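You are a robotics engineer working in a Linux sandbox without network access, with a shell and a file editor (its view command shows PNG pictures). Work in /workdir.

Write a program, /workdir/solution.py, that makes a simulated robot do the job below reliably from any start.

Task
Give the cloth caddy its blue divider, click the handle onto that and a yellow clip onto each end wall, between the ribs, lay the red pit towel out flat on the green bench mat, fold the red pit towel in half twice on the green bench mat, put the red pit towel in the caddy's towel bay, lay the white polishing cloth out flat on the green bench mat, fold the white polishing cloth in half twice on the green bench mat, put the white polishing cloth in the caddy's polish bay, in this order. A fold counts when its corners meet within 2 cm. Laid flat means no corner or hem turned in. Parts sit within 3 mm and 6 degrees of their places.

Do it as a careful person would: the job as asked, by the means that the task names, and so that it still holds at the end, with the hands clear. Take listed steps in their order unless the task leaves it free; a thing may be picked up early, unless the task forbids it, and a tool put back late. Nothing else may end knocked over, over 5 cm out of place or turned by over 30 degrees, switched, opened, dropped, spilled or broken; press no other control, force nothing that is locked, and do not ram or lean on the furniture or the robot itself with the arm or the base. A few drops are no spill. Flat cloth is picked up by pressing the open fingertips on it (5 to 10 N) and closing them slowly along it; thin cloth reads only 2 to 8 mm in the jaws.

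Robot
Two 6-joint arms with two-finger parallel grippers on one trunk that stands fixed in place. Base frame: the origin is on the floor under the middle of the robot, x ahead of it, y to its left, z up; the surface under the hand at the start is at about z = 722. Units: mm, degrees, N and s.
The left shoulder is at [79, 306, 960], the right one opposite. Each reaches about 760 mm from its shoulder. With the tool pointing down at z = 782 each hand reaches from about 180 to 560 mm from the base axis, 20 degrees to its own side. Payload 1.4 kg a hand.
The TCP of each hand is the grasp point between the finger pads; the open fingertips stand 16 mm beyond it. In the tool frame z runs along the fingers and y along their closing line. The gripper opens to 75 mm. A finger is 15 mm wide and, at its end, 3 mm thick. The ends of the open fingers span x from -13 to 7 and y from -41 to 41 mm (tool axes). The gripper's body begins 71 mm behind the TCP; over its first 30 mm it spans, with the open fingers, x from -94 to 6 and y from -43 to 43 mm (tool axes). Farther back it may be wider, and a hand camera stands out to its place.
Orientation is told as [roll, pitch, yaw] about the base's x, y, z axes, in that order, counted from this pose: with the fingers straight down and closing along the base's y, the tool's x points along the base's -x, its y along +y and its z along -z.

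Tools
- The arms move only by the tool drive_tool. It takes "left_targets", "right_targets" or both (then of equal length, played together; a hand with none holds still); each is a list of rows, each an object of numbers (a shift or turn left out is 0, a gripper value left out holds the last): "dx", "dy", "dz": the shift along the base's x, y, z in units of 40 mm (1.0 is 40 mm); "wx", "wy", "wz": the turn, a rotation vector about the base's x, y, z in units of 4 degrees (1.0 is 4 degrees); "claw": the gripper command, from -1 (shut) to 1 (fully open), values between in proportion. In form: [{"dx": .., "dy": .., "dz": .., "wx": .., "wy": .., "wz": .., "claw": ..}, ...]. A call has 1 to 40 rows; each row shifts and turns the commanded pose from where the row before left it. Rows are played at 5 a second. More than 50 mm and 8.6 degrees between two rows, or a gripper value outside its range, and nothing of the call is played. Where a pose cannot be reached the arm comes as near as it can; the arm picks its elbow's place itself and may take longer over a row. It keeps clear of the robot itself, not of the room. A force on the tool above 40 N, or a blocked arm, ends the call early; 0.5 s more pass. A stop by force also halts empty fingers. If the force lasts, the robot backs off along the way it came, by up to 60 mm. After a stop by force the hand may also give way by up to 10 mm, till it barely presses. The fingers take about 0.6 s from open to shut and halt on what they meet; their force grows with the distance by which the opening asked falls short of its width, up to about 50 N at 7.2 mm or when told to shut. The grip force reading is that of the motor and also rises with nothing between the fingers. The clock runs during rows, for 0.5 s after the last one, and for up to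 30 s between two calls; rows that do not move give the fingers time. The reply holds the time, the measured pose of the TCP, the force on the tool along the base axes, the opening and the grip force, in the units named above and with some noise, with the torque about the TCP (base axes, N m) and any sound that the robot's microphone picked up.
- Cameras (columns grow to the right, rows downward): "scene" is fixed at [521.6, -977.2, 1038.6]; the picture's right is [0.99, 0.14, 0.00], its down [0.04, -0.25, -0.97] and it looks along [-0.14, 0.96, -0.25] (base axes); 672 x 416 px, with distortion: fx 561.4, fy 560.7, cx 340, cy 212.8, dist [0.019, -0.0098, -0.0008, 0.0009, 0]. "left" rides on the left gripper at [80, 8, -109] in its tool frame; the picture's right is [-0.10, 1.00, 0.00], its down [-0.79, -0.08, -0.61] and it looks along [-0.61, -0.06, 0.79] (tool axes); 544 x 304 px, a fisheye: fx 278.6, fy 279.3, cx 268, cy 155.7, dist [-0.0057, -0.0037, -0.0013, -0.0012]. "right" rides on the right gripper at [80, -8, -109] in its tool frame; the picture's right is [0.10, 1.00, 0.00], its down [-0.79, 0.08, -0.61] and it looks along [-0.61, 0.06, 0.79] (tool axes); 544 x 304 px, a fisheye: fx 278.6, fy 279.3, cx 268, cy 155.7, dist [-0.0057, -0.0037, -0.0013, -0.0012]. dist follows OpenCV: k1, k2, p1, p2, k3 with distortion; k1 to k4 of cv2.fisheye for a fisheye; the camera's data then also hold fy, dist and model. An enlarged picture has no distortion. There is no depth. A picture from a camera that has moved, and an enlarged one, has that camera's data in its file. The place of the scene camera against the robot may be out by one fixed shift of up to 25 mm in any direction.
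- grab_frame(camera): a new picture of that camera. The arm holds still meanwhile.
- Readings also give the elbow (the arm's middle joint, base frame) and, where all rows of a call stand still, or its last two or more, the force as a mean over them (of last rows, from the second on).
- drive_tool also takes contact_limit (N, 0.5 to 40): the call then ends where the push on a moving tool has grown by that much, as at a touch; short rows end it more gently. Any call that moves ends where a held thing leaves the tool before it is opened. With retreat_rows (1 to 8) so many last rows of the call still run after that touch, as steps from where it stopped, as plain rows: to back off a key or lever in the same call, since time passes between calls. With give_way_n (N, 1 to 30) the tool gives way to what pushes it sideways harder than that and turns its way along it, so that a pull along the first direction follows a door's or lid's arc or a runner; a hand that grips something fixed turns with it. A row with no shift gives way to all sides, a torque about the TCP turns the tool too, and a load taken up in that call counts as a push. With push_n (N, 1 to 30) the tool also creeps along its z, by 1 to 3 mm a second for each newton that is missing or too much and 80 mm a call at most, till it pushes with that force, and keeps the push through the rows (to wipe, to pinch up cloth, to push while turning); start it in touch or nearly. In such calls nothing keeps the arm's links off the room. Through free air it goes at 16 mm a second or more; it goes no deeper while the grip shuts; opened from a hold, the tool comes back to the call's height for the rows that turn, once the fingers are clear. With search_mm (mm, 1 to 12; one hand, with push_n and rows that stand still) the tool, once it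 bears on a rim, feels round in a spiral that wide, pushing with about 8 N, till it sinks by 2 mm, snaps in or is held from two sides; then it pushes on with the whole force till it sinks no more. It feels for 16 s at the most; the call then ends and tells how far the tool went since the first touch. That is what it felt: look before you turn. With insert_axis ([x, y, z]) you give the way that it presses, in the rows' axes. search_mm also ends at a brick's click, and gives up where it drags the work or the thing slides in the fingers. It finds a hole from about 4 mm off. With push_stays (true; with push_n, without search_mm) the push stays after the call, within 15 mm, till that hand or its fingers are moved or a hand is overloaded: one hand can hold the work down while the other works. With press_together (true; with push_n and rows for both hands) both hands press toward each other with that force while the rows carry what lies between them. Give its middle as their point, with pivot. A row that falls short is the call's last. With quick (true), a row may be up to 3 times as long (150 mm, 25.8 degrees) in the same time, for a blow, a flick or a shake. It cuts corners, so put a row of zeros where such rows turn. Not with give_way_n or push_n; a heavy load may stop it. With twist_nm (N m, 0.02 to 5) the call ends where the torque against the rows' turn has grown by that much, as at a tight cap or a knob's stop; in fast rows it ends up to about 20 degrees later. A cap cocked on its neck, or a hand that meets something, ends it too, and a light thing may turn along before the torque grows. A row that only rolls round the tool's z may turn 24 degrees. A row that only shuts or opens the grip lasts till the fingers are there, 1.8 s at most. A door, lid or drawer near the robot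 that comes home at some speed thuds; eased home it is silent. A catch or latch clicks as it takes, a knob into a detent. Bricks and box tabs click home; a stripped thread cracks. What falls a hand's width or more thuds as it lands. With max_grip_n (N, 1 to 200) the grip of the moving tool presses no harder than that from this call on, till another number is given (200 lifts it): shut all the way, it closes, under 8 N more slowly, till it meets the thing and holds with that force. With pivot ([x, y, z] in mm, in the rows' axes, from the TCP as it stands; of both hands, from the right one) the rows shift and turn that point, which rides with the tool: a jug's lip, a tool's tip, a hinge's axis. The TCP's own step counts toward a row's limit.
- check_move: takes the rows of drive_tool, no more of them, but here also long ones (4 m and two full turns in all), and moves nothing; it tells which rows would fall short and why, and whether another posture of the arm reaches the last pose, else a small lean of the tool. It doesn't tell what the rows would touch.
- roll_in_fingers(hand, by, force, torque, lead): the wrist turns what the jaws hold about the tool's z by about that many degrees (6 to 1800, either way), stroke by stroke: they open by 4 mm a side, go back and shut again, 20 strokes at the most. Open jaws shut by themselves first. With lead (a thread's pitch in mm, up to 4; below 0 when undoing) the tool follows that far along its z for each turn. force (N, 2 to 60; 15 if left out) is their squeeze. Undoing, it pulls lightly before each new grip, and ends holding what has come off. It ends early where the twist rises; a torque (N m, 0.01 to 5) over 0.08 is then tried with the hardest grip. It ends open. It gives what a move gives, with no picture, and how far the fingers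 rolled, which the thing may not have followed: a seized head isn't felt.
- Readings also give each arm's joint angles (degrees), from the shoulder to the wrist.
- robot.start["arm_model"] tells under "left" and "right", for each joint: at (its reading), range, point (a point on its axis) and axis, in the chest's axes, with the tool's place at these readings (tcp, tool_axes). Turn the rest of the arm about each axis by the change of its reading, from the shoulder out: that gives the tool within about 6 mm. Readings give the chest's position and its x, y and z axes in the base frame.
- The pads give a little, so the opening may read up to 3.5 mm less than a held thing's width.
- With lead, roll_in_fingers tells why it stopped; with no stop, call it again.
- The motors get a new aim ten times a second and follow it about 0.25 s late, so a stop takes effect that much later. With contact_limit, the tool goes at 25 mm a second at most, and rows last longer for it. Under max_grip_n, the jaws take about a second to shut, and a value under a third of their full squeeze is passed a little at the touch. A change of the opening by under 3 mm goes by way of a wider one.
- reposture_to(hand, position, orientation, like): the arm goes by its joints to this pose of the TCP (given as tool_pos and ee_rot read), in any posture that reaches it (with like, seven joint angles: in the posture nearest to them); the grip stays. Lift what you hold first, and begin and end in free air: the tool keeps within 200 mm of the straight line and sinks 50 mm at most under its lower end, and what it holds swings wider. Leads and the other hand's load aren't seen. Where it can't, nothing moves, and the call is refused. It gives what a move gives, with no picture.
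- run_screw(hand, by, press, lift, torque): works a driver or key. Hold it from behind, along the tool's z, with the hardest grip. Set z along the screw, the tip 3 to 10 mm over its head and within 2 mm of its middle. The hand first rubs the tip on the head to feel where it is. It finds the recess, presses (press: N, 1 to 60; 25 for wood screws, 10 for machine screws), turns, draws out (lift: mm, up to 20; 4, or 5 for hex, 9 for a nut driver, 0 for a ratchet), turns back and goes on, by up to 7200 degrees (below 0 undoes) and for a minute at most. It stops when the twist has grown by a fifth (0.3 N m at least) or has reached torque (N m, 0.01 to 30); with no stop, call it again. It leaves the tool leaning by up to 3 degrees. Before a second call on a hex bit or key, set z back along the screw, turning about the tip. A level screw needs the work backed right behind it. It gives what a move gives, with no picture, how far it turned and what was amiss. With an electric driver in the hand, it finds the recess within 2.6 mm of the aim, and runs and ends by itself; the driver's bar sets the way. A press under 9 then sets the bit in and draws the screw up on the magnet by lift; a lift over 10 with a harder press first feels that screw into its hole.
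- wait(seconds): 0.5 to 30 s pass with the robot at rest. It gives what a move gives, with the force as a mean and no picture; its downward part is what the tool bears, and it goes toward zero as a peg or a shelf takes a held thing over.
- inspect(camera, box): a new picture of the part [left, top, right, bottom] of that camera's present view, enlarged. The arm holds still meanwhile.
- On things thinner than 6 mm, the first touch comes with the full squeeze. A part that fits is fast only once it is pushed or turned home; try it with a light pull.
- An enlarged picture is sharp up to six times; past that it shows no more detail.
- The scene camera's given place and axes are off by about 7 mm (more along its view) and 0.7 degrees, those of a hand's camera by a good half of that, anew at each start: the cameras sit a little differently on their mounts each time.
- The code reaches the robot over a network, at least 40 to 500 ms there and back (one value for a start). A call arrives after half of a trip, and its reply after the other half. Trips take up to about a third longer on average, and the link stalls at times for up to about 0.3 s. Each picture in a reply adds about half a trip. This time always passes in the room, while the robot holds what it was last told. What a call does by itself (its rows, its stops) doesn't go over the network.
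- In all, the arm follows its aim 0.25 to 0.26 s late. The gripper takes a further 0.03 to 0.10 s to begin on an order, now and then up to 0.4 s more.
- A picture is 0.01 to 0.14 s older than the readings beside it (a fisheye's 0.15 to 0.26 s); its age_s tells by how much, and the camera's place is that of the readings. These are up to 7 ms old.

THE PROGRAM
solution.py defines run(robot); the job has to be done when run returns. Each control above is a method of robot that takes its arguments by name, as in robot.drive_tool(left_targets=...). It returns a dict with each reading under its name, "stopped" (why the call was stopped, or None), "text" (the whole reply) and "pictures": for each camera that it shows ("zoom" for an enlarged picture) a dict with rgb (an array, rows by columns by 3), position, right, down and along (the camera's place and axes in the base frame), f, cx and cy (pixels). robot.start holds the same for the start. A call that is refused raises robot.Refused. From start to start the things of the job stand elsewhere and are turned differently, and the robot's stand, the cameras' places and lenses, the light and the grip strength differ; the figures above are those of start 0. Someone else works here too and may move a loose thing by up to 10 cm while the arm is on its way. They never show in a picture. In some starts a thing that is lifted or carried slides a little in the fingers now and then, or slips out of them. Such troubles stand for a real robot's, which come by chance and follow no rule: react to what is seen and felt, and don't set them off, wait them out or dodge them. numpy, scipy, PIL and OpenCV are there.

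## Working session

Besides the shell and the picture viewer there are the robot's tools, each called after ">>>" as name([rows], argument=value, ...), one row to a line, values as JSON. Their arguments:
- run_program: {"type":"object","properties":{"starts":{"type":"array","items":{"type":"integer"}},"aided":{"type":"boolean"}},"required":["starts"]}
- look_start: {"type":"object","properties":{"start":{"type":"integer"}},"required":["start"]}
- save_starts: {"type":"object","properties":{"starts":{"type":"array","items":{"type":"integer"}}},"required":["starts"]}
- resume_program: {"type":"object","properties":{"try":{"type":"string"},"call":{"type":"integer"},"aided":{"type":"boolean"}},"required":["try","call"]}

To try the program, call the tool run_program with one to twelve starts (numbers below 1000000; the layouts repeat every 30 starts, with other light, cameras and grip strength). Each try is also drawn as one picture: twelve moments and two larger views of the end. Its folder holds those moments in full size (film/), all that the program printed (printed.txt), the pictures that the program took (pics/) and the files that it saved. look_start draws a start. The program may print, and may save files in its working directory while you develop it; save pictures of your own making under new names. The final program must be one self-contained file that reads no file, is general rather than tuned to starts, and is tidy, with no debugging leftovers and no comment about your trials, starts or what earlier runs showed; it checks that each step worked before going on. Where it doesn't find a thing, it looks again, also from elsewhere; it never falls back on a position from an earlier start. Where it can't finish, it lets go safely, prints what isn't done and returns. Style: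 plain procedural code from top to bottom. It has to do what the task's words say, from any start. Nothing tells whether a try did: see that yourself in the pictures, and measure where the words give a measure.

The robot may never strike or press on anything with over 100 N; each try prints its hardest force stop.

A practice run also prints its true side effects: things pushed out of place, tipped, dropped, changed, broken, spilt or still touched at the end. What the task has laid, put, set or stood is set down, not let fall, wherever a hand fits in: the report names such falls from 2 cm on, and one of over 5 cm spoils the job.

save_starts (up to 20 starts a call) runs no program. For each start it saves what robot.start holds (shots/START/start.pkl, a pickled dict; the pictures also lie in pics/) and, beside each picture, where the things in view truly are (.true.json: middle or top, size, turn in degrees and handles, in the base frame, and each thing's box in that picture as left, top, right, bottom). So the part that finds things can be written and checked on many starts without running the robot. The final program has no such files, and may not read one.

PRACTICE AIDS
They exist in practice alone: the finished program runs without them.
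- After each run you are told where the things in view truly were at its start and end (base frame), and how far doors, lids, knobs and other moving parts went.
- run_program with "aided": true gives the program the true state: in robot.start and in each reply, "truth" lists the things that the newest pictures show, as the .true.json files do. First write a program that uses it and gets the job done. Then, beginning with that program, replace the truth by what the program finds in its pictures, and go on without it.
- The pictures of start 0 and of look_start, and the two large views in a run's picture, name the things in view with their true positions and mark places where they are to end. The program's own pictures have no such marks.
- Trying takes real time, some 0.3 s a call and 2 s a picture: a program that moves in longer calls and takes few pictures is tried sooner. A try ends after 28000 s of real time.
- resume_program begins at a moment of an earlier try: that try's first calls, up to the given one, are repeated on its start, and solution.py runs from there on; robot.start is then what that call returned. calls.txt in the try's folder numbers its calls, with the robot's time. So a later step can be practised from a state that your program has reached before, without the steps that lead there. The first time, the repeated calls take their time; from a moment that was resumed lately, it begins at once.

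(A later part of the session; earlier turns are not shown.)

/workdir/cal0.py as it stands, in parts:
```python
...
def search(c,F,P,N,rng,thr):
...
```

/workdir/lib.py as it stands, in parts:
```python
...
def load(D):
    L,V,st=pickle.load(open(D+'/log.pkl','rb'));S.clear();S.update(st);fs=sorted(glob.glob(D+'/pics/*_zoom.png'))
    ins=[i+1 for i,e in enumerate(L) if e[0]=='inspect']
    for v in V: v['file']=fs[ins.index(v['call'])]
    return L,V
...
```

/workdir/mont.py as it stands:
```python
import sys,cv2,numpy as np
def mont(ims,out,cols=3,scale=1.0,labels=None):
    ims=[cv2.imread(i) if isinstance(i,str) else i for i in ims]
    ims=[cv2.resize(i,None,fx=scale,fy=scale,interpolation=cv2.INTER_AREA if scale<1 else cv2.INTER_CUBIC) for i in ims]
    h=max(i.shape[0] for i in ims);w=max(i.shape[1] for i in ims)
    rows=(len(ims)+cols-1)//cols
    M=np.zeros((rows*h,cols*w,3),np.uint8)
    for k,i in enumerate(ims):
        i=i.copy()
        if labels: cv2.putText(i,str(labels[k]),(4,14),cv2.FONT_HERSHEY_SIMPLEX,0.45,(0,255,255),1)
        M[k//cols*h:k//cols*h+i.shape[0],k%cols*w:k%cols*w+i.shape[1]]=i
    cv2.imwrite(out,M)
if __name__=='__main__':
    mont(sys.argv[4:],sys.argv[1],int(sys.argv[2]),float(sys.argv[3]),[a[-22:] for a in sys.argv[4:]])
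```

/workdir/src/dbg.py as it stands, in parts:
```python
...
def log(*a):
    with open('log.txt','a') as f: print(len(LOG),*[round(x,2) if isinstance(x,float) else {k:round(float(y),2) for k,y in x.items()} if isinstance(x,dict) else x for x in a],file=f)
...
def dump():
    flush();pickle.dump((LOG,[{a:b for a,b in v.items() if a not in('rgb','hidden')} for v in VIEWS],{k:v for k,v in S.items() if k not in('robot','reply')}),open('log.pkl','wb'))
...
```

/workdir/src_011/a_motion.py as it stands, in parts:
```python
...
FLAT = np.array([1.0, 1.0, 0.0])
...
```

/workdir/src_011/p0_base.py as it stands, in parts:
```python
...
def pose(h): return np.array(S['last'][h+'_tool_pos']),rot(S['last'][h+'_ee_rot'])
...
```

```bash
cd /workdir; cat > cs.sh <<'E'
#!/bin/bash
# very compact cloth log: ./cs.sh batch starts...
b=$1; shift
for s in $@; do echo "== $s"; grep -E "=====|  true|--- op|spread|slide|FLAT|would not|EXC|stow|over bay|Error" runs/${b}_start$s/log.txt | grep -v TEXT | sed -E 's/own \[\[.*\]\] d/d/; s/; the commanded pose.*//; s/ +/ /g; s/true open//; s/\.0 / /g; s/, /,/g; s/--- op [0-9]+ [0-9.]+/op/; s/^[0-9]+ (op|spread|slide|FLAT|stow)/\1/' | cut -c1-90 | awk '/^[0-9]/{printf "\n%s", $0; next} {printf " | %s", $0}'; echo; done
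E
chmod +x cs.sh; ./cs.sh 012 35 34 48 41 40 | grep -v "===== [dhc]"; cat sc.py
```

```text
== 35

28  0.47 top 780 d [96,197,170,163,185,246] | op 36 7 plain 0 0
35  0.61 top 765 d [64,236,257,244,250,291] | op 36 7 iron 0 0 | spread 241.5 39.2 away True 148
44  0.92 top 747 d [259,247,230,224,352,325] | op 38 11 plain 10 0 | slide [-1 0 -0.0]
48  0.95 top 749 d [253,255,241,247,364,340] | op 30 11 plain 0 0 | spread 229.01 38.97 away False 92
58  0.97 top 739 d [248,243,257,247,355,348] | op 30 11 plain 10 0 | slide [ 1 -0 0.0]
62  0.99 top 738 d [252,250,253,256,355,359] | FLAT
62 ===== fold 158.9 {'stow': 'corner','span4': 74,'fold2': 'over'}
89  0.27 top 778 d [185,39,150,22,159,179]
89 ===== fold2 209.8
98  0.24 top 771 d [144,26,115,21,125,137]
99 ===== stow 229.4 corner | stow 2 ['left'] [0.9 0.4 0.0] 119.04
104 over bay open 0.14 top 966 d [118,19,74,45,116,79] | stowed open 0.25 top 772 d [135,25,83,45,121,101]
114  0.27 top 773 d [62,155,119,146,180,167] | op 36 7 iron 10 0
121  0.56 top 767 d [144,159,213,188,201,287] | op 36 7 iron 10 0 | spread 246.1 42.48 away False 64
135  0.66 top 744 d [86,253,219,257,175,337] | op 36 7 plain 0 0 | spread 243 41.25 away True 73
146  0.85 top 753 d [204,249,230,255,341,323] | op 38 11 iron 10 0.0 | slide [-1 0 -0.0]
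150  0.91 top 750 d [224,241,254,255,350,338] | op 38 6 iron 0 0.8 | spread 245.15 41.51 away False 93
160  0.91 top 749 d [251,256,229,249,353,343] | op 38 6 iron 0 0.0 | slide [ 1 -0 0.0]
164  0.97 top 743 d [257,253,253,245,360,353] | op 30 11 iron 0 0.0 | spread 229.22 37.77 away True 84
174  0.9 top 751 d [245,230,213,257,330,337] | op 30 6 iron 0 0.8 | slide [-1 -0 -0.0]
176 the white polishing cloth would not lie flat
178  0.98 top 734 d [249,248,255,255,355,357]
178 ===== fold 480.6 {'stow': 'corner','span4': 56}
210  0.5 top 738 d [16,248,3,258,260,247]
210 ===== fold2 533.8
222  0.34 top 767 d [130,12,161,55,135,160]
223 ===== stow 563.1 corner | stow 24.64 ['right'] [-0 1 0.0] 86.77
229 over bay open 0.19 top 925 d [44,121,83,114,165,75] | stowed open 0.27 top 777 d [45,167,140,115,211,74]
== 34

30  0.51 top 776 d [95,202,169,181,195,256] | op 36 7 plain 0 0
37  0.72 top 755 d [138,256,248,205,228,336] | op 30 11 plain 0 0 | spread 171.94 33.76 away True 173
47  0.38 top 756 d [80,242,248,72,176,49] | op 36 7 iron 0 0 | spread 224.66 27 away True 163
55  0.73 top 744 d [214,239,252,73,313,213] | op 30 6 iron 0 2 | spread 211.56 33.2 away True 93
62  0.68 top 752 d [255,242,249,82,331,200] | op 36 7 iron 10 0 | spread 207.19 40.43 away False 166
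72  0.84 top 753 d [256,247,223,209,326,333] | op 30 11 iron 10 0 | spread 238.86 35.85 away True 173
81  0.26 top 774 d [240,47,47,239,217,1] | op 36 7 iron 10 0 | spread 242.13 25.01 away True 157
92  0.63 top 754 d [227,136,256,212,320,120] | op 36 7 iron 0 0 | spread 227.51 36.42 away False 67
104 the red pit towel would not lie flat
106  0.5 top 751 d [257,101,256,110,280,273]
== 48

30  0.48 top 777 d [97,202,166,159,187,242] | op 36 7 plain 0 0
37  0.68 top 754 d [122,256,247,207,208,329] | op 36 7 iron 10 0 | spread 216.14 34.78 away True 169
50  0.92 top 744 d [257,256,238,239,348,351] | op 38 11 plain 10 2 | slide [-1 -0 -0.0]
56  0.98 top 737 d [249,258,251,257,357,360] | FLAT
56 ===== fold 137.6 {'stow': 'corner','span4': 66,'fold2': 'drape'}
69  0.53 top 739 d [258,25,258,13,270,246]
69 ===== fold2 169.1
85  0.28 top 762 d [19,18,8,17,25,14]
86 ===== stow 208.1 corner | stow 4.56 ['right'] [ 0.6 -0.8 0.0] 104.32
92 over bay open 0.13 top 969 d [8,17,1,18,18,17] | stowed open 0.24 top 778 d [9,29,31,23,31,14]
102  0.25 top 772 d [68,138,117,128,163,158] | op 36 7 iron 10 0
111  0.49 top 764 d [154,137,169,222,161,293] | op 36 7 iron 10 0 | spread 230.22 35.87 away False 63
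120  0.79 top 751 d [235,248,194,224,316,319] | op 38 6 iron 10 0.8 | spread 224.58 41.92 away True 96
127  0.86 top 750 d [240,230,240,237,340,329] | op 38 6 iron 0 0.0 | slide [-1 -0 -0.0]
131  0.93 top 747 d [249,243,254,237,348,347] | op 30 6 iron 0 0.0 | spread 226.58 27.62 away True -176
138  0.99 top 734 d [253,253,242,247,355,347] | op 38 6 iron 0 0.0 | slide [-1 -0 -0.0]
142  0.99 top 734 d [253,254,243,247,356,348] | op 38 11 iron 10 0.8
151  0.99 top 734 d [252,255,243,249,357,349] | op 30 6 iron 0 0.0 | slide [1 0 0.0]
153 the white polishing cloth would not lie flat
155  0.97 top 737 d [253,256,235,248,353,350]
155 ===== fold 430.3 {'stow': 'closed','span4': 46}
197  0.97 top 736 d [253,254,251,234,352,348]
226  0.49 top 740 d [256,7,248,9,253,252]
226 ===== fold2 546.9
245  0.23 top 798 d [90,47,21,132,123,66]
246 ===== stow 595.4 closed | stow 2.97 ['right'] [-0.6 0.8 0.0] 86.2
251 over bay open 0.16 top 941 d [33,81,130,85,111,99] | stowed open 0.23 top 777 d [40,74,119,84,114,85]
== 41

30  0.25 top 776 d [60,155,122,116,165,154] | op 36 7 iron 10 0
37  0.58 top 763 d [180,107,207,188,183,288] | op 36 7 iron 10 0 | spread 203.02 42.69 away False 62
46  0.8 top 753 d [238,172,236,218,276,334] | op 38 6 plain 10 0.0 | spread 225.55 39.65 away False 99
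55  0.77 top 751 d [185,234,193,232,290,309] | op 38 6 iron 10 0.0 | spread 210.44 33.39 away True 91
63  0.89 top 745 d [251,230,237,244,332,348] | op 38 11 plain 0 0.0 | slide [-1 0 -0.0]
67  0.93 top 744 d [255,232,239,253,335,357] | op 38 11 iron 0 0.8 | spread 230.14 46.82 away False 94
74  0.9 top 745 d [256,249,229,223,350,325] | op 30 6 plain 0 0.0 | slide [ 1 -0 0.0]
78  0.92 top 745 d [258,243,248,236,360,335] | op 38 11 iron 10 0.8 | spread 210.92 42.84 away True -179
83 the white polishing cloth would not lie flat
85  0.97 top 740 d [256,254,240,249,361,345]
85 ===== fold 271.3 {'stow': 'corner','span4': 40}
106  0.52 top 736 d [258,13,251,31,271,237]
106 ===== fold2 319.2
120  0.36 top 749 d [79,75,45,190,154,112]
121 ===== stow 355.7 corner | stow 6.16 ['right'] [ 0 -1 0.0] 116.97
127 over bay open 0.17 top 959 d [96,54,37,139,101,72] | stowed open 0.23 top 778 d [14,68,45,104,82,90]
137  0.54 top 767 d [89,200,156,190,185,261] | op 36 7 iron 0 0
144  0.7 top 755 d [130,195,205,210,161,329] | op 36 7 iron 10 0 | spread 266.88 39 away False 103
153  0.62 top 746 d [156,241,238,243,87,353] | op 36 7 iron 0 0 | spread 200.67 31.45 away True 73
161  0.47 top 754 d [241,234,233,219,18,279] | op 36 7 iron 0 0
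168  0.56 top 764 d [153,218,197,195,85,339] | op 36 7 iron 10 0 | spread 262.56 39.36 away True 125
177  0.91 top 745 d [251,240,168,259,279,360] | op 38 11 iron 0 0 | spread 245.16 46.9 away False 85
184  0.87 top 741 d [185,258,213,249,314,330] | op 38 11 iron 0 2 | slide [1 0 0.0]
188  0.87 top 750 d [219,234,254,252,331,346] | op 30 11 iron 0 0 | spread 237.46 40.47 away False 88
196 the red pit towel would not lie flat
198  0.43 top 761 d [201,205,236,206,29,302]
== 40

274  0.46 top 778 d [96,191,168,169,178,250] | op 36 7 iron 10 0
281  0.77 top 756 d [141,256,254,254,282,348] | op 30 11 iron 0 0 | spread 239.45 37.7 away True 157
288  0.95 top 749 d [259,255,248,216,353,337] | op 30 11 iron 10 2 | slide [-1 -0 -0.0]
292  0.99 top 744 d [257,257,253,233,362,344] | op 38 6 iron 0 0 | spread 250.83 41.49 away False 90
299  1 top 732 d [253,254,258,253,360,360] | FLAT
299 ===== fold 512.1 {'stow': 'corner','span4': 72,'fold2': 'over'}
322  0.52 top 750 d [257,31,258,42,282,231]
322 ===== fold2 553.4
329  0.37 top 755 d [213,206,35,47,13,176]
330 ===== stow 571.8 corner | stow 2 ['left'] [0.6 0.8 0.0] 91.51
335 over bay open 0.15 top 949 d [84,128,19,28,47,110] | stowed open 0.25 top 795 d [84,140,15,45,56,127]
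# python3 sc.py cols dir [dir...] : top-view maps of the cloth
exec(open('/workdir/lib.py').read())
def topview(v,res=1.6,rad=185,marks=True):
    w=full(v);c=v['cloth'];m=frame('mat')[0];mid=c['outline'].mean(0)
    g=ground(at_height(m if length((mid-m)*FLAT)<90 else mid,726),rad,res).transpose(1,0,2)[::-1,::-1]
    im=np.nan_to_num(sample(w['rgb'],project(w,g)))[...,::-1].astype(np.uint8).copy();px=lambda p:((g[0,0]-p)[...,1::-1]/res).round().astype(np.int32)
    if marks:
        for i,p in enumerate(c['own']): u=px(p).tolist();cv2.circle(im,u,2,(255,0,0),-1);cv2.putText(im,str(i),u,0,.4,(255,0,0))
        for p,q in v.get('pinches',[]): cv2.line(im,px(p).tolist(),px(q).tolist(),(0,200,255),2)
    return im
if __name__=='__main__':
    cols=int(sys.argv[1]);ims=[];names=[]
    for D in sys.argv[2:]:
        L,Vs=load(D);Vs=[v for v in Vs if 'cloth' in v]
        for v in Vs: ims.append(topview(v,370*cols/1960));names.append('%s:%d %.2f'%(D.split('start')[1],v['call'],v['cloth']['truth']['lies_open']))
    while len(ims)%cols: ims.append(ims[0]*0);names.append('')
    mont(ims,'/workdir/v/a.png',cols,1,names)
```

```bash
cd /workdir; python3 sc.py 8 runs/012_start36 runs/012_start55 2>&1 | tail -3; which gcc cc g++ clang; python3 -c "import mujoco" ; python3 -c "import numba"; pip list 2>/dev/null | head -30
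```

```text
which: no gcc in (/usr/local/sbin:/usr/local/bin:/usr/sbin:/usr/bin:/sbin:/bin)
which: no cc in (/usr/local/sbin:/usr/local/bin:/usr/sbin:/usr/bin:/sbin:/bin)
which: no g++ in (/usr/local/sbin:/usr/local/bin:/usr/sbin:/usr/bin:/sbin:/bin)
which: no clang in (/usr/local/sbin:/usr/local/bin:/usr/sbin:/usr/bin:/sbin:/bin)
Traceback (most recent call last):
  File "<string>", line 1, in <module>
    import numba
ModuleNotFoundError: No module named 'numba'
```

View /workdir/v/a.png

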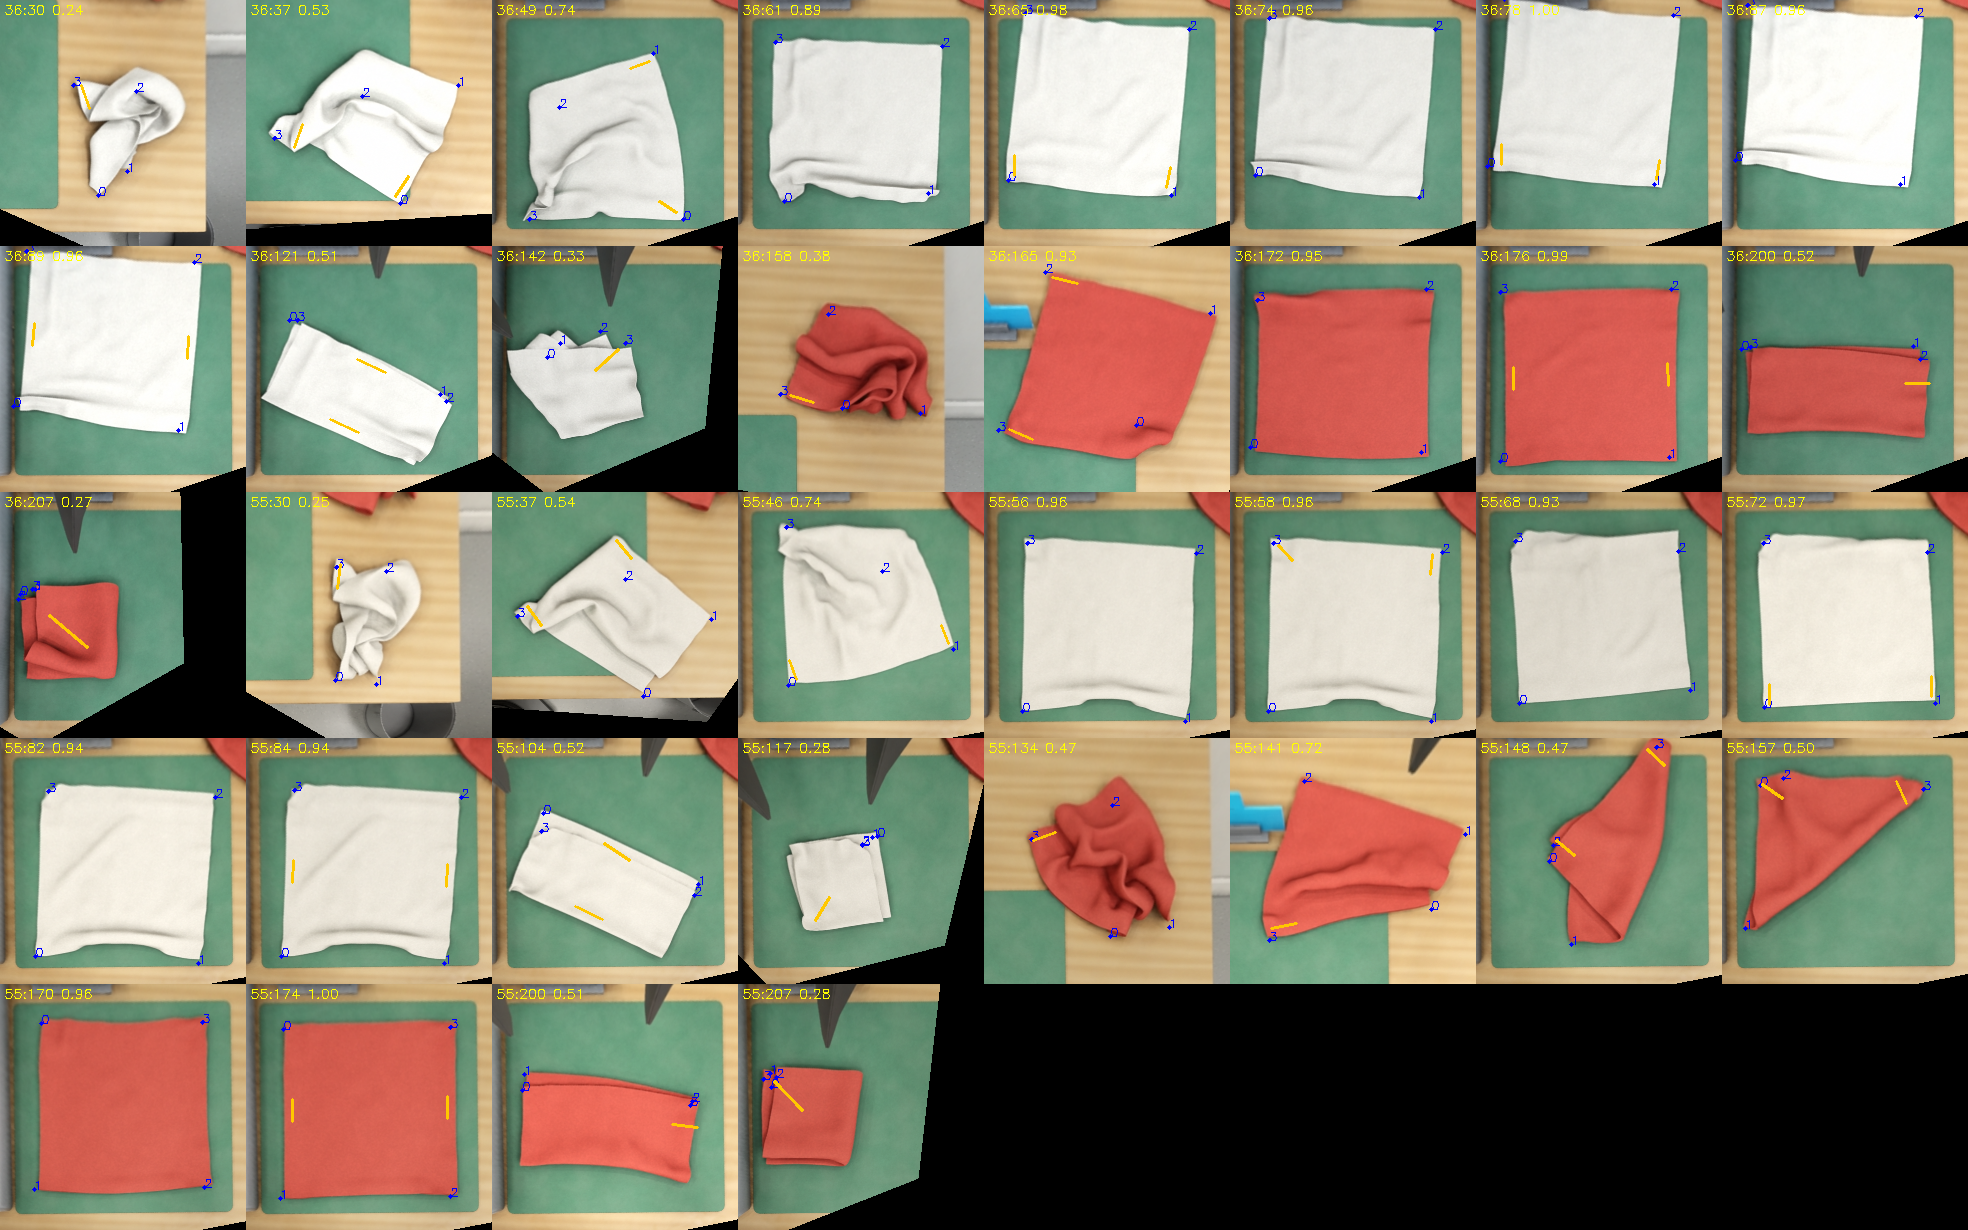

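```bash
cd /workdir; python3 -c "import mujoco; print(mujoco.__version__)"; nproc; python3 -V; python3 sc.py 8 runs/012_start35 runs/012_start48 2>&1 | tail -3
```

```text
3.10.0
2
Python 3.13.15
```

View /workdir/v/a.png

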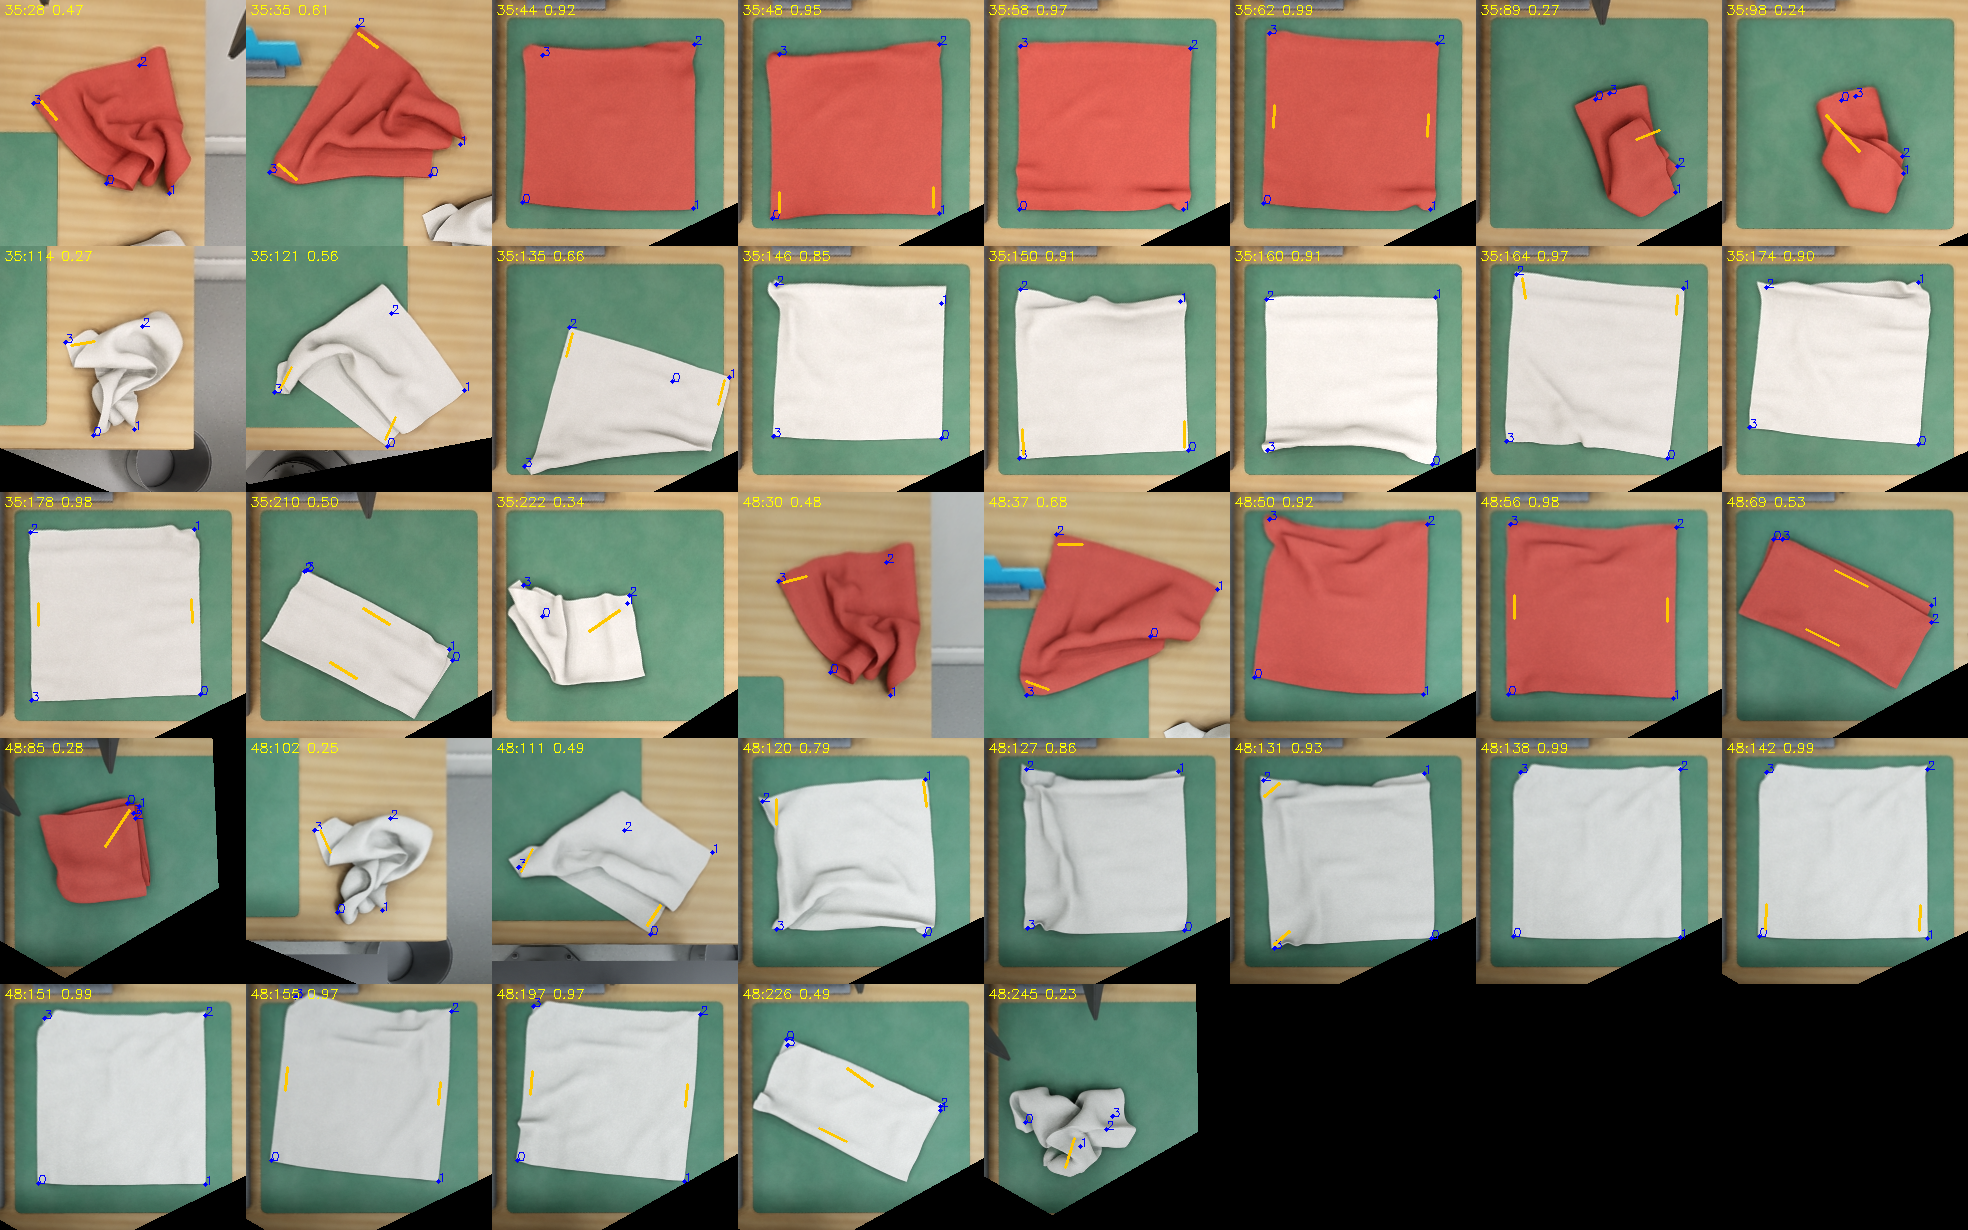

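```bash
cd /workdir; for s in 33 36 55 84 35 48 41 40; do echo "== $s"; awk '/===== fold /{on=1} /stowed/{on=0} on' runs/012_start$s/log.txt | grep -E "=====| shut | lifted|  true|over bay" | sed -E 's/own \[\[.*\]\] d/d/; s/\] \[\[.*/]/; s/ +/ /g; s/, /,/g; s/^[0-9]+ //; s/\{.*//; s/shut (.)[a-z]* open/\1/; s/dir -?[0-9]+ off//; s/===== ([a-z0-9]*) .*/\n\1/; s/tilt/t/; s/true open//; s/ top [0-9.]*//; s/ 4[0-9]\.[0-9]$//; s/ 5[0-9]\.[0-9]$//' | tr '\n' '|' | sed 's/||/\n/g' | cut -c1-330; echo; done
```

```text
== 33
|fold|l 1.8 t 22  [12.7 -6.1 4.8] Fz 12.2|r 0.0 t 0  [18.8 -0.2 4.3] Fz 14.8|lifted [1.8,0.0]|r 1.9 t 0  [16.4 6.1 5.7] Fz 4.5|lifted [1.9]| 0.53 d [28,253,15,257,242,268]
fold2|l 1.8 t 52  [ 21.5 -12.0 7.4] Fz 10.1|r 1.9 t 12  [26.1 0.0 5.4] Fz 10.3|lifted [1.8,1.9]| 0.29 d [28,46,18,12,22,40]
stow|l 3.6 t 44  [ 8.1 -5.9 7.6] Fz 6.4 12.0|r 2.7 t 30  [19.7 6.9 8.5] Fz 5.2|lifted [3.8,2.7]|over bay open 0.18 d [7,163,150,19,155,21]|

== 36
|fold|l 2.0 t 36  [15.6 -7.9 4.2] Fz 11.5 2.2|r 0.1 t 0  [16.4 -0.0 4.3] Fz 14.6|lifted [0.1,0.1]|l 2.1 t 36  [ 16.9 -13.9 6.1] Fz 4.6|r 2.1 t 0  [16.5 5.0 5.6] Fz 5.1 22.2|lifted [2.1,2.1]| 0.51 d [254,13,255,12,266,242]
fold2|l 3.1 t 48  [ 24.0 -10.3 8.2] Fz 3.6 20.5|r 2.2 t 24  [28.8 -0.2 11.2] Fz 4.8 18.0|lifted [2.0,2.2]| 0.33 d [29,61,42,119,88,97]
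stow|r 2.4 t 0  [15.2 -0.1 6.4] Fz 16.2|lifted [2.4]|over bay open 0.4 d [219,172,124,150,266,175]
fold|l 6.4 t 22  [17.1 -4.4 6.0] Fz 10.5 18.4|r 0.0 t 0  [16.3 0.7 6.3] Fz 12.2|lifted [6.3,0.0]|r 6.8 t 0  [17.0 3.9 6.0] Fz 16.3 15.2|lifted [5.7]| 0.52 d [259,22,258,13,271,246]
fold2|r 7.2 t 11  [12.6 1.2 9.7] Fz 11.1 14.9|lifted [5.3]| 0.27 d [24,30,27,20,8,4]
stow|l 9.4 t 30  [33.8 -5.2 15.4] Fz 6.2|lifted [9.1]|over bay open 0.19 d [103,19,31,81,111,32]|

== 55
|fold|l 6.6 t 48  [ 20.6 -10.0 7.1] Fz 10.1 18.3|r 0.0 t 0  [15.6 1.2 3.3] Fz 13.0|lifted [1.9,0.0]|r 1.8 t 0  [21.5 6.8 3.3] Fz 14.1|lifted [1.8]| 0.52 d [257,17,251,27,259,251]
fold2|l 2.0 t 52  [ 19.6 -11.1 7.7] Fz 9.2|r 4.2 t 24  [19.4 0.2 7.5] Fz 10.8 11.1|lifted [2.0,3.9]| 0.28 d [8,18,1,25,25,17]
stow|r 3.1 t 0  [21.0 2.3 7.4] Fz 7.3 24.5|lifted [3.0]|over bay open 0.13 d [42,3,61,17,45,58]
fold|l 3.1 t 52  [19.8 -8.9 7.7] Fz 9.6|r 0.0 t 0  [14.7 -1.6 4.4] Fz 11.4|lifted [3.0,0.0]|r 4.7 t 0  [18.6 3.0 4.2] Fz 13.9 35.9|lifted [4.3]| 0.51 d [24,257,6,255,256,256]
fold2|r 7.8 t 11  [11.0 -1.2 7.0] Fz 9.5 30.0|lifted [6.7]| 0.28 d [20,10,19,16,17,12]
stow|l 9.7 t 36  [ 9.3 -2.4 10.8] Fz 14.1|lifted [9.7]|over bay open 0.19 d [108,97,16,15,18,93]|

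== 84
|fold|l 0.0 t 12  [ 9.3 -1.8 4.5] Fz 13.3|r 0.0 t 0  [15.5 -2.2 4.4] Fz 11.1|lifted [0.0,0.0]|l 2.5 t 12  [ 23.2 -14.1 6.1] Fz 4.9 9.5|r 2.8 t 0  [21.4 6.6 6.1] Fz 2.7 14.6|lifted [2.5,2.8]| 0.55 d [257,41,258,23,267,252]
fold2|l 2.7 t 52  [ 22.3 -12.1 7.9] Fz 4.2 16.2|r 1.9 t 12  [27.7 -1.1 7.1] Fz 5.3|lifted [2.0,1.9]| 0.37 d [17,139,37,193,156,176]
stow|

== 35
|fold|l 7.8 t 12  [17.6 -2.7 6.5] Fz 10.3 17.5|r 0.0 t 0  [17.1 0.2 6.2] Fz 12.5|lifted [7.2,0.0]|r 4.7 t 0  [29.8 7.9 8.8] Fz 4.7 10.5|lifted [4.4]| 0.27 d [185,39,150,22,159,179]
fold2|r 6.7 t 11  [ 9.8 -2.1 11.9] Fz 10.0 19.1|lifted [4.8]| 0.24 d [144,26,115,21,125,137]
stow|l 8.2 t 30  [13.7 -3.5 16.3] Fz 13.4|lifted [7.7]|over bay open 0.14 d [118,19,74,45,116,79]
fold|l 0.1 t 12  [14.9 -4.0 6.6] Fz 5.0|r 0.0 t 0  [16.5 -0.5 5.7] Fz 4.7 14.1|lifted [0.1,0.0]|l 2.0 t 12  [17.9 -9.1 4.6] Fz 13.4|r 5.2 t 0  [15.7 5.0 4.4] Fz 14.5 34.4|lifted [2.0,2.2]| 0.5 d [16,248,3,258,260,247]
fold2|l 1.7 t 44  [ 22.9 -10.4 7.1] Fz 11.7|r 2.4 t 24  [23.6 -2.0 8.4] Fz 11.1|lifted [1.7,2.4]| 0.34 d [130,12,161,55,135,160]
stow|r 2.7 t 0  [26.1 -3.5 7.1] Fz 4.5 19.6|lifted [2.7]|over bay open 0.19 d [44,121,83,114,165,75]|

== 48
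|fold|l 2.7 t 12  [17.0 -4.0 6.6] Fz 5.2|r 4.3 t 0  [24.7 2.5 8.1] Fz 5.7 10.9|lifted [2.4,4.1]| 0.53 d [258,25,258,13,270,246]
fold2|l 8.1 t 44  [ 22.5 -10.1 10.1] Fz 9.0 15.1|r 7.3 t 24  [30.8 0.8 9.0] Fz 9.2 17.1|lifted [6.3,6.8]| 0.28 d [19,18,8,17,25,14]
stow|r 12.7 t 0  [13.8 -1.8 13.6] Fz 5.1|lifted [12.9]|over bay open 0.13 d [8,17,1,18,18,17]
fold|l 0.0 t 12  [-25.4 16.6 -0.1] Fz 22.9 32.8|r 1.4 t 0  [-2.5 -8.8 3.3] Fz 19.7 0.0|lifted [0.0,0.0]|l 1.8 t 12  [-33.6 18.6 3.6] Fz 6.3 1.9|r 0.1 t 0  [ 8.5 -2.6 5.6] Fz 3.4 38.3|lifted [0.0,0.1]| 0.97 d [253,254,251,234,352,348]|l 0.1 t 12  [10.1 -1.7 3.6] Fz 12.9 38.0|r 2.2 t 0  [17.8 0.6 4.2] Fz 13.5|lifted [0.1,2.2]|l 1.
fold2|l 1.9 t 44  [ 19.2 -10.1 6.5] Fz 12.0|r 5.1 t 24  [31.4 11.0 7.2] Fz 16.0 7.7|lifted [1.9,1.9]| 0.23 d [90,47,21,132,123,66]
stow|r 6.6 t 0  [10.5 1.6 6.2] Fz 20.6 14.4|lifted [5.0]|over bay open 0.16 d [33,81,130,85,111,99]|

== 41
|fold|l 1.6 t 22  [13.4 -3.0 5.5] Fz 10.4|r 0.1 t 0  [16.4 2.0 4.7] Fz 14.1|lifted [1.6,0.1]|r 2.3 t 0  [13.2 3.6 4.2] Fz 14.6|lifted [2.3]| 0.52 d [258,13,251,31,271,237]
fold2|l 1.7 t 48  [ 20.6 -10.7 7.3] Fz 8.6|r 1.9 t 24  [25.6 -2.3 8.6] Fz 10.6|lifted [1.7,1.9]| 0.36 d [79,75,45,190,154,112]
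stow|r 3.4 t 0  [19.6 -4.1 6.6] Fz 6.6 14.1|lifted [3.3]|over bay open 0.17 d [96,54,37,139,101,72]|

== 40
|fold|l 3.7 t 22  [ 5.1 -2.7 6.7] Fz 5.2|r 2.8 t 0  [26.5 -3.0 6.7] Fz 3.6|lifted [3.7,2.8]| 0.52 d [257,31,258,42,282,231]
fold2|r 8.1 t 11  [12.5 -1.6 6.8] Fz 10.8 27.0|lifted [8.2]| 0.37 d [213,206,35,47,13,176]
stow|l 10.3 t 30  [16.5 -0.6 10.4] Fz 13.6|lifted [9.6]|over bay open 0.15 d [84,128,19,28,47,110]|
```

```bash
cd /workdir; cat lib.py | head -30; cat > t42.py <<'E'
import glob,re,pickle,numpy as np,collections
R=[]
for D in sorted(glob.glob('runs/0*_start*')):
    if int(D[5:8])<8: continue
    try: L=pickle.load(open(D+'/log.pkl','rb'))[0];lines=open(D+'/log.txt').read().split('\n')
    except Exception as e: continue
    op=0;pend=[];lastfail=-9
    for l in lines:
        m=re.search(r'true open ([\d.]+)',l)
        if m: op=float(m[1]);again=0
        m=re.match(r'(\d+) shut (\w+) open ([\d.-]+) tilt (\d+).*?Fz ([\d.-]+)',l)
        if m:
            n=int(m[1]);h=m[2]
            k=n-1
            while k>0 and L[k-1][2].get(h+'_opening',0)<20: k-=1
            pend.append(dict(D=D[5:],n=n,h=h,tilt=int(m[4]),fz=float(m[5]),gap=L[k-1][2][h+'_opening'],who=[w for w in L[n-1][4].split('>') if w not in('do','lay_flat','pinch_up')][-1:],op=op,again=again))
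        m=re.match(r'\d+ lifted \[([\d., -]+)\]',l)
        if m and pend:
            for p,o in zip(pend,m[1].split(',')): p['got']=float(o);R.append(p)
            pend=[];again=1
print(len(R));pickle.dump(R,open('pinches.pkl','wb'))
T=collections.defaultdict(list)
for p in R:
    T[(p['D'][:3],str(p['who']),p['op']>.85,p['again'])].append('%s%d/%d%s'%(p['h'][0],p['gap'],p['tilt'],'' if p['got']>.9 else 'X'))
for k in sorted(T):
    v=T[k];print(k,len(v),sum('X' in x for x in v),' '.join(x for x in v if 'X' in x)[:100])
E
python3 t42.py; grep -n "def fold" -A22 src_011/d_cloth.py | head -40; grep -n "def press_on" -A16 src_011/d_cloth.py
```

```text
import glob,pickle,os,sys,json
from mont import mont
exec(''.join(open(f).read() for f in sorted(glob.glob('/workdir/src/[a-d]_*.py'))))
np.set_printoptions(suppress=True,linewidth=200,precision=1,floatmode='fixed')
def load(D):
    L,V,st=pickle.load(open(D+'/log.pkl','rb'));S.clear();S.update(st);fs=sorted(glob.glob(D+'/pics/*_zoom.png'))
    ins=[i+1 for i,e in enumerate(L) if e[0]=='inspect']
    for v in V: v['file']=fs[ins.index(v['call'])]
    return L,V
def full(v):
    v=dict(v,rgb=cv2.imread(v['file'])[...,::-1].astype(np.float32));S['calibration']=v['cal'].copy()
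    v['hidden']=cover(v,place(v['tool'],box_corners([100,130,40],[-42,0,-82])))
    for s in(-1,1): v['hidden']|=cover(v,place(v['tool'],finger_points(v['gap'],s,1.2)))
    return v
def dots(im,v,P,col,r=1):
    for u in project(v,np.reshape(P,(-1,3))):
        if abs(u).max()<2000: cv2.circle(im,tuple((u*8).round().astype(int).tolist()),int(r*8),col,-1,cv2.LINE_AA,3)
def overlay(v):
    v=full(v);im=cv2.imread(v['file'])
    for n,c,e in LANDMARKS: e=placed_edges(frame(n),e);dots(im,v,e[in_sight(v,c,e),0],(0,0,255),.7)
    cv2.drawContours(im,cv2.findContours(np.uint8(v['hidden']),0,1)[0],-1,(255,0,255))
    for n,p in v.get('parts',[]): dots(im,v,placed_edges(p,part_edges(n))[:,0],(255,0,0) if n!='divider' else (0,255,255),.7)
    return im
395
('011', "['drag_out']", False, 0) 9 1 r37/0X
('011', "['drag_out']", False, 1) 1 0 
('011', "['fold_by_hem']", False, 0) 14 1 r34/26X
('011', "['fold_by_hem']", False, 1) 1 1 r34/26X
('011', "['fold_by_hem']", True, 0) 8 4 l27/52X r26/0X l25/30X r27/0X
('011', "['fold_by_hem']", True, 1) 4 1 r27/0X
('011', "['fold_by_ridge']", False, 0) 2 1 l29/21X
('011', "['fold_by_ridge']", False, 1) 1 0 
('011', "['fold_by_ridge']", True, 0) 6 0 
('011', "['spread']", False, 0) 48 9 l32/0X r31/0X l24/0X l32/48X l33/30X r24/0X r23/0X r33/0X r24/0X
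('011', "['spread']", False, 1) 9 2 r24/0X r24/0X
('011', "['spread']", True, 0) 40 13 l32/30X l30/22X r32/12X r24/30X l24/0X r23/12X l23/36X l24/12X r23/0X r23/0X r32/0X l24/48X r24/12X
('011', "['spread']", True, 1) 12 2 r23/0X r24/12X
('011', "['stow']", False, 0) 11 4 r39/16X r39/16X l39/29X r39/20X
('011', "['stow']", False, 1) 3 3 r39/16X l39/29X r39/20X
('012', "['drag_out']", False, 0) 3 0 
('012', "['fold']", False, 0) 16 0 
('012', "['fold']", True, 0) 26 15 r31/0X r30/0X l30/12X r31/0X l31/36X r30/0X r30/0X r31/0X l31/12X r30/0X l30/12X r31/0X r30/0X l31/1
('012', "['fold']", True, 1) 15 2 l23/12X r20/0X
('012', "['fold_over']", False, 0) 4 0 
('012', "['pull_in']", False, 0) 15 1 r32/0X
('012', "['pull_in']", False, 1) 1 0 
('012', "['spread']", False, 0) 72 11 r32/12X l32/44X l26/12X l33/40X r32/0X r33/0X l32/52X l26/52X l33/30X r27/0X l33/48X
('012', "['spread']", False, 1) 10 1 r43/12X
('012', "['spread']", True, 0) 38 15 l27/12X r26/0X l26/12X r27/0X r35/0X l27/44X r27/0X r26/0X l26/12X r27/0X l35/12X r34/0X r26/0X r26/
('012', "['spread']", True, 1) 14 4 r37/0X r37/0X l44/12X r45/0X
('012', "['stow']", False, 0) 12 0 
477:def fold_by_ridge(cloth, pinches, swing, end, way):
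478-    """Pinches up the fold's line, lifts it till the halves hang together and lays them down with the fold at an end point."""
479-    if not pinch_up(pinches):
480-        return
481-    middle, drop = np.mean([pinch['held'] for pinch in pinches], 0), cloth['side'] / 2 - 8
482-    shift_hands(SIDE, (drop - 2) * UP, 20)
483-    play()
484-    note_cloth(cloth, 'draped')
485-    ends = {pinch['hand']: (end + swing @ (pinch['held'] - middle), swing @ upright(pinch['pose'][1])) for pinch in pinches}
486-    if lay(ends, way, drop, 50):
487-        note_held('placed', pinches)
488-        drop_cloth(list(ends), 24, 15 * way)
489-
490-
491:def fold_by_hem(pinches, targets, level, roll=0):
492-    """Pinches up the ends of a hem and carries them over to the opposite corners."""
493-    if not pinch_up(pinches):
494-        return
495-    way = unit(np.mean(targets, 0) - np.mean([pinch['tip'] for pinch in pinches], 0))
496-    ends = []
497-    for pinch, target in zip(pinches, targets):
498-        inset = pinch['inner'] - pinch['tip']
499-        ends.append(at_height(target + inset - 2 * (inset @ way) * way, level + 12))
500-    for angle in np.radians([30, 60, 90, 120, 150, 180]):
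501-        share = (1 - np.cos(angle)) / 2
502-        carry_cloth({pinch['hand']: (pinch['held'] + share * (end - pinch['held']) + 0.37 * length(end - pinch['inner']) * np.sin(angle) * UP,
503-                                     turn(np.cross(UP, way) * roll * share) @ (upright(pinch['pose'][1]) if share > 0.4 else pinch['pose'][1]))
504-                     for pinch, end in zip(pinches, ends)}, 20)
505-    if carried([pinch['hand'] for pinch in pinches]):
506-        note_scene()
507-        smooth_out(pinches, way, level - 6)
508-
509-
510-def first_fold(cloth, shape):
511-    corners, _ = four_sides(shape)
512-    left, right = (corners[0] + corners[1]) / 2, (corners[2] + corners[3]) / 2
513-    line, ahead = unit(left - right), frame('mat')[1][:, 0]
```

```bash
cd /workdir; cat t34.py t36.py mont.py; ls runs/012_start55/pics | grep -v zoom | head -20; grep -h "over bay\|stowed" runs/012_start{55,48,36}/log.txt | cut -c1-20
```

```text
# scene crops: python3 t34.py batch start:i,j ...  (indices from the end)
import sys,glob,cv2,json,numpy as np
from mont import mont
ims=[];names=[]
for a in sys.argv[2:]:
    s,cs=a.split(':');fs=sorted(glob.glob(f'runs/{sys.argv[1]}_start{s}/pics/*_scene.png'))
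    for i in cs.split(','):
        im=cv2.imread(fs[int(i)]);ims.append(cv2.resize(im[70:330,210:500],None,fx=2.1,fy=2.1,interpolation=cv2.INTER_CUBIC));names.append(s+' '+fs[int(i)][-13:-10])
mont(ims,'/workdir/v/a.png',3,1,names)
# python3 t36.py cols batch_start:call,call ... raw zoom pictures
exec(open('/workdir/lib.py').read())
ims=[];names=[]
for a in sys.argv[2:]:
    s,cs=a.split(':');b,n=s.split('_');L,Vs=load(f'runs/{b}_start{n}')
    for v in Vs:
        if str(v['call']) in cs.split(','): ims.append(cv2.imread(v['file']));names.append(s+':'+str(v['call']))
c=int(sys.argv[1])
while len(ims)%c: ims.append(ims[0]*0);names.append('')
mont(ims,'/workdir/v/a.png',c,min(1,3.6/c),names)
import sys,cv2,numpy as np
def mont(ims,out,cols=3,scale=1.0,labels=None):
    ims=[cv2.imread(i) if isinstance(i,str) else i for i in ims]
    ims=[cv2.resize(i,None,fx=scale,fy=scale,interpolation=cv2.INTER_AREA if scale<1 else cv2.INTER_CUBIC) for i in ims]
    h=max(i.shape[0] for i in ims);w=max(i.shape[1] for i in ims)
    rows=(len(ims)+cols-1)//cols
    M=np.zeros((rows*h,cols*w,3),np.uint8)
    for k,i in enumerate(ims):
        i=i.copy()
        if labels: cv2.putText(i,str(labels[k]),(4,14),cv2.FONT_HERSHEY_SIMPLEX,0.45,(0,255,255),1)
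        M[k//cols*h:k//cols*h+i.shape[0],k%cols*w:k%cols*w+i.shape[1]]=i
    cv2.imwrite(out,M)
if __name__=='__main__':
    mont(sys.argv[4:],sys.argv[1],int(sys.argv[2]),float(sys.argv[3]),[a[-22:] for a in sys.argv[4:]])
000_left.json
000_left.png
000_right.json
000_right.png
000_scene.json
000_scene.png
151_scene.json
151_scene.png
157_scene.json
157_scene.png
163_scene.json
163_scene.png
249_scene.json
249_scene.png
254_scene.json
254_scene.png
260_scene.json
260_scene.png
124 over bay open 0.
130 stowed open 0.22
213 over bay open 0.
219 stowed open 0.27
92 over bay open 0.1
98 stowed open 0.24 
251 over bay open 0.
257 stowed open 0.23
148 over bay open 0.
154 stowed open 0.28
214 over bay open 0.
220 stowed open 0.24
```

```bash
cd /workdir; python3 t34.py 012 55:2,5 48:2 36:5 33:2 41:2; cp v/a.png v/b.png; python3 t36.py 4 012_55:129,218 012_48:97 012_36:219; python3 - <<'E'
import cv2,numpy as np
a=cv2.imread('/workdir/v/a.png');b=cv2.imread('/workdir/v/b.png');b=cv2.resize(b,None,fx=.9,fy=.9);a=cv2.resize(a,(b.shape[1],a.shape[0]*b.shape[1]//a.shape[1]));cv2.imwrite('/workdir/v/a.png',np.vstack([b,a]))
E
```

```text
(no output)
```

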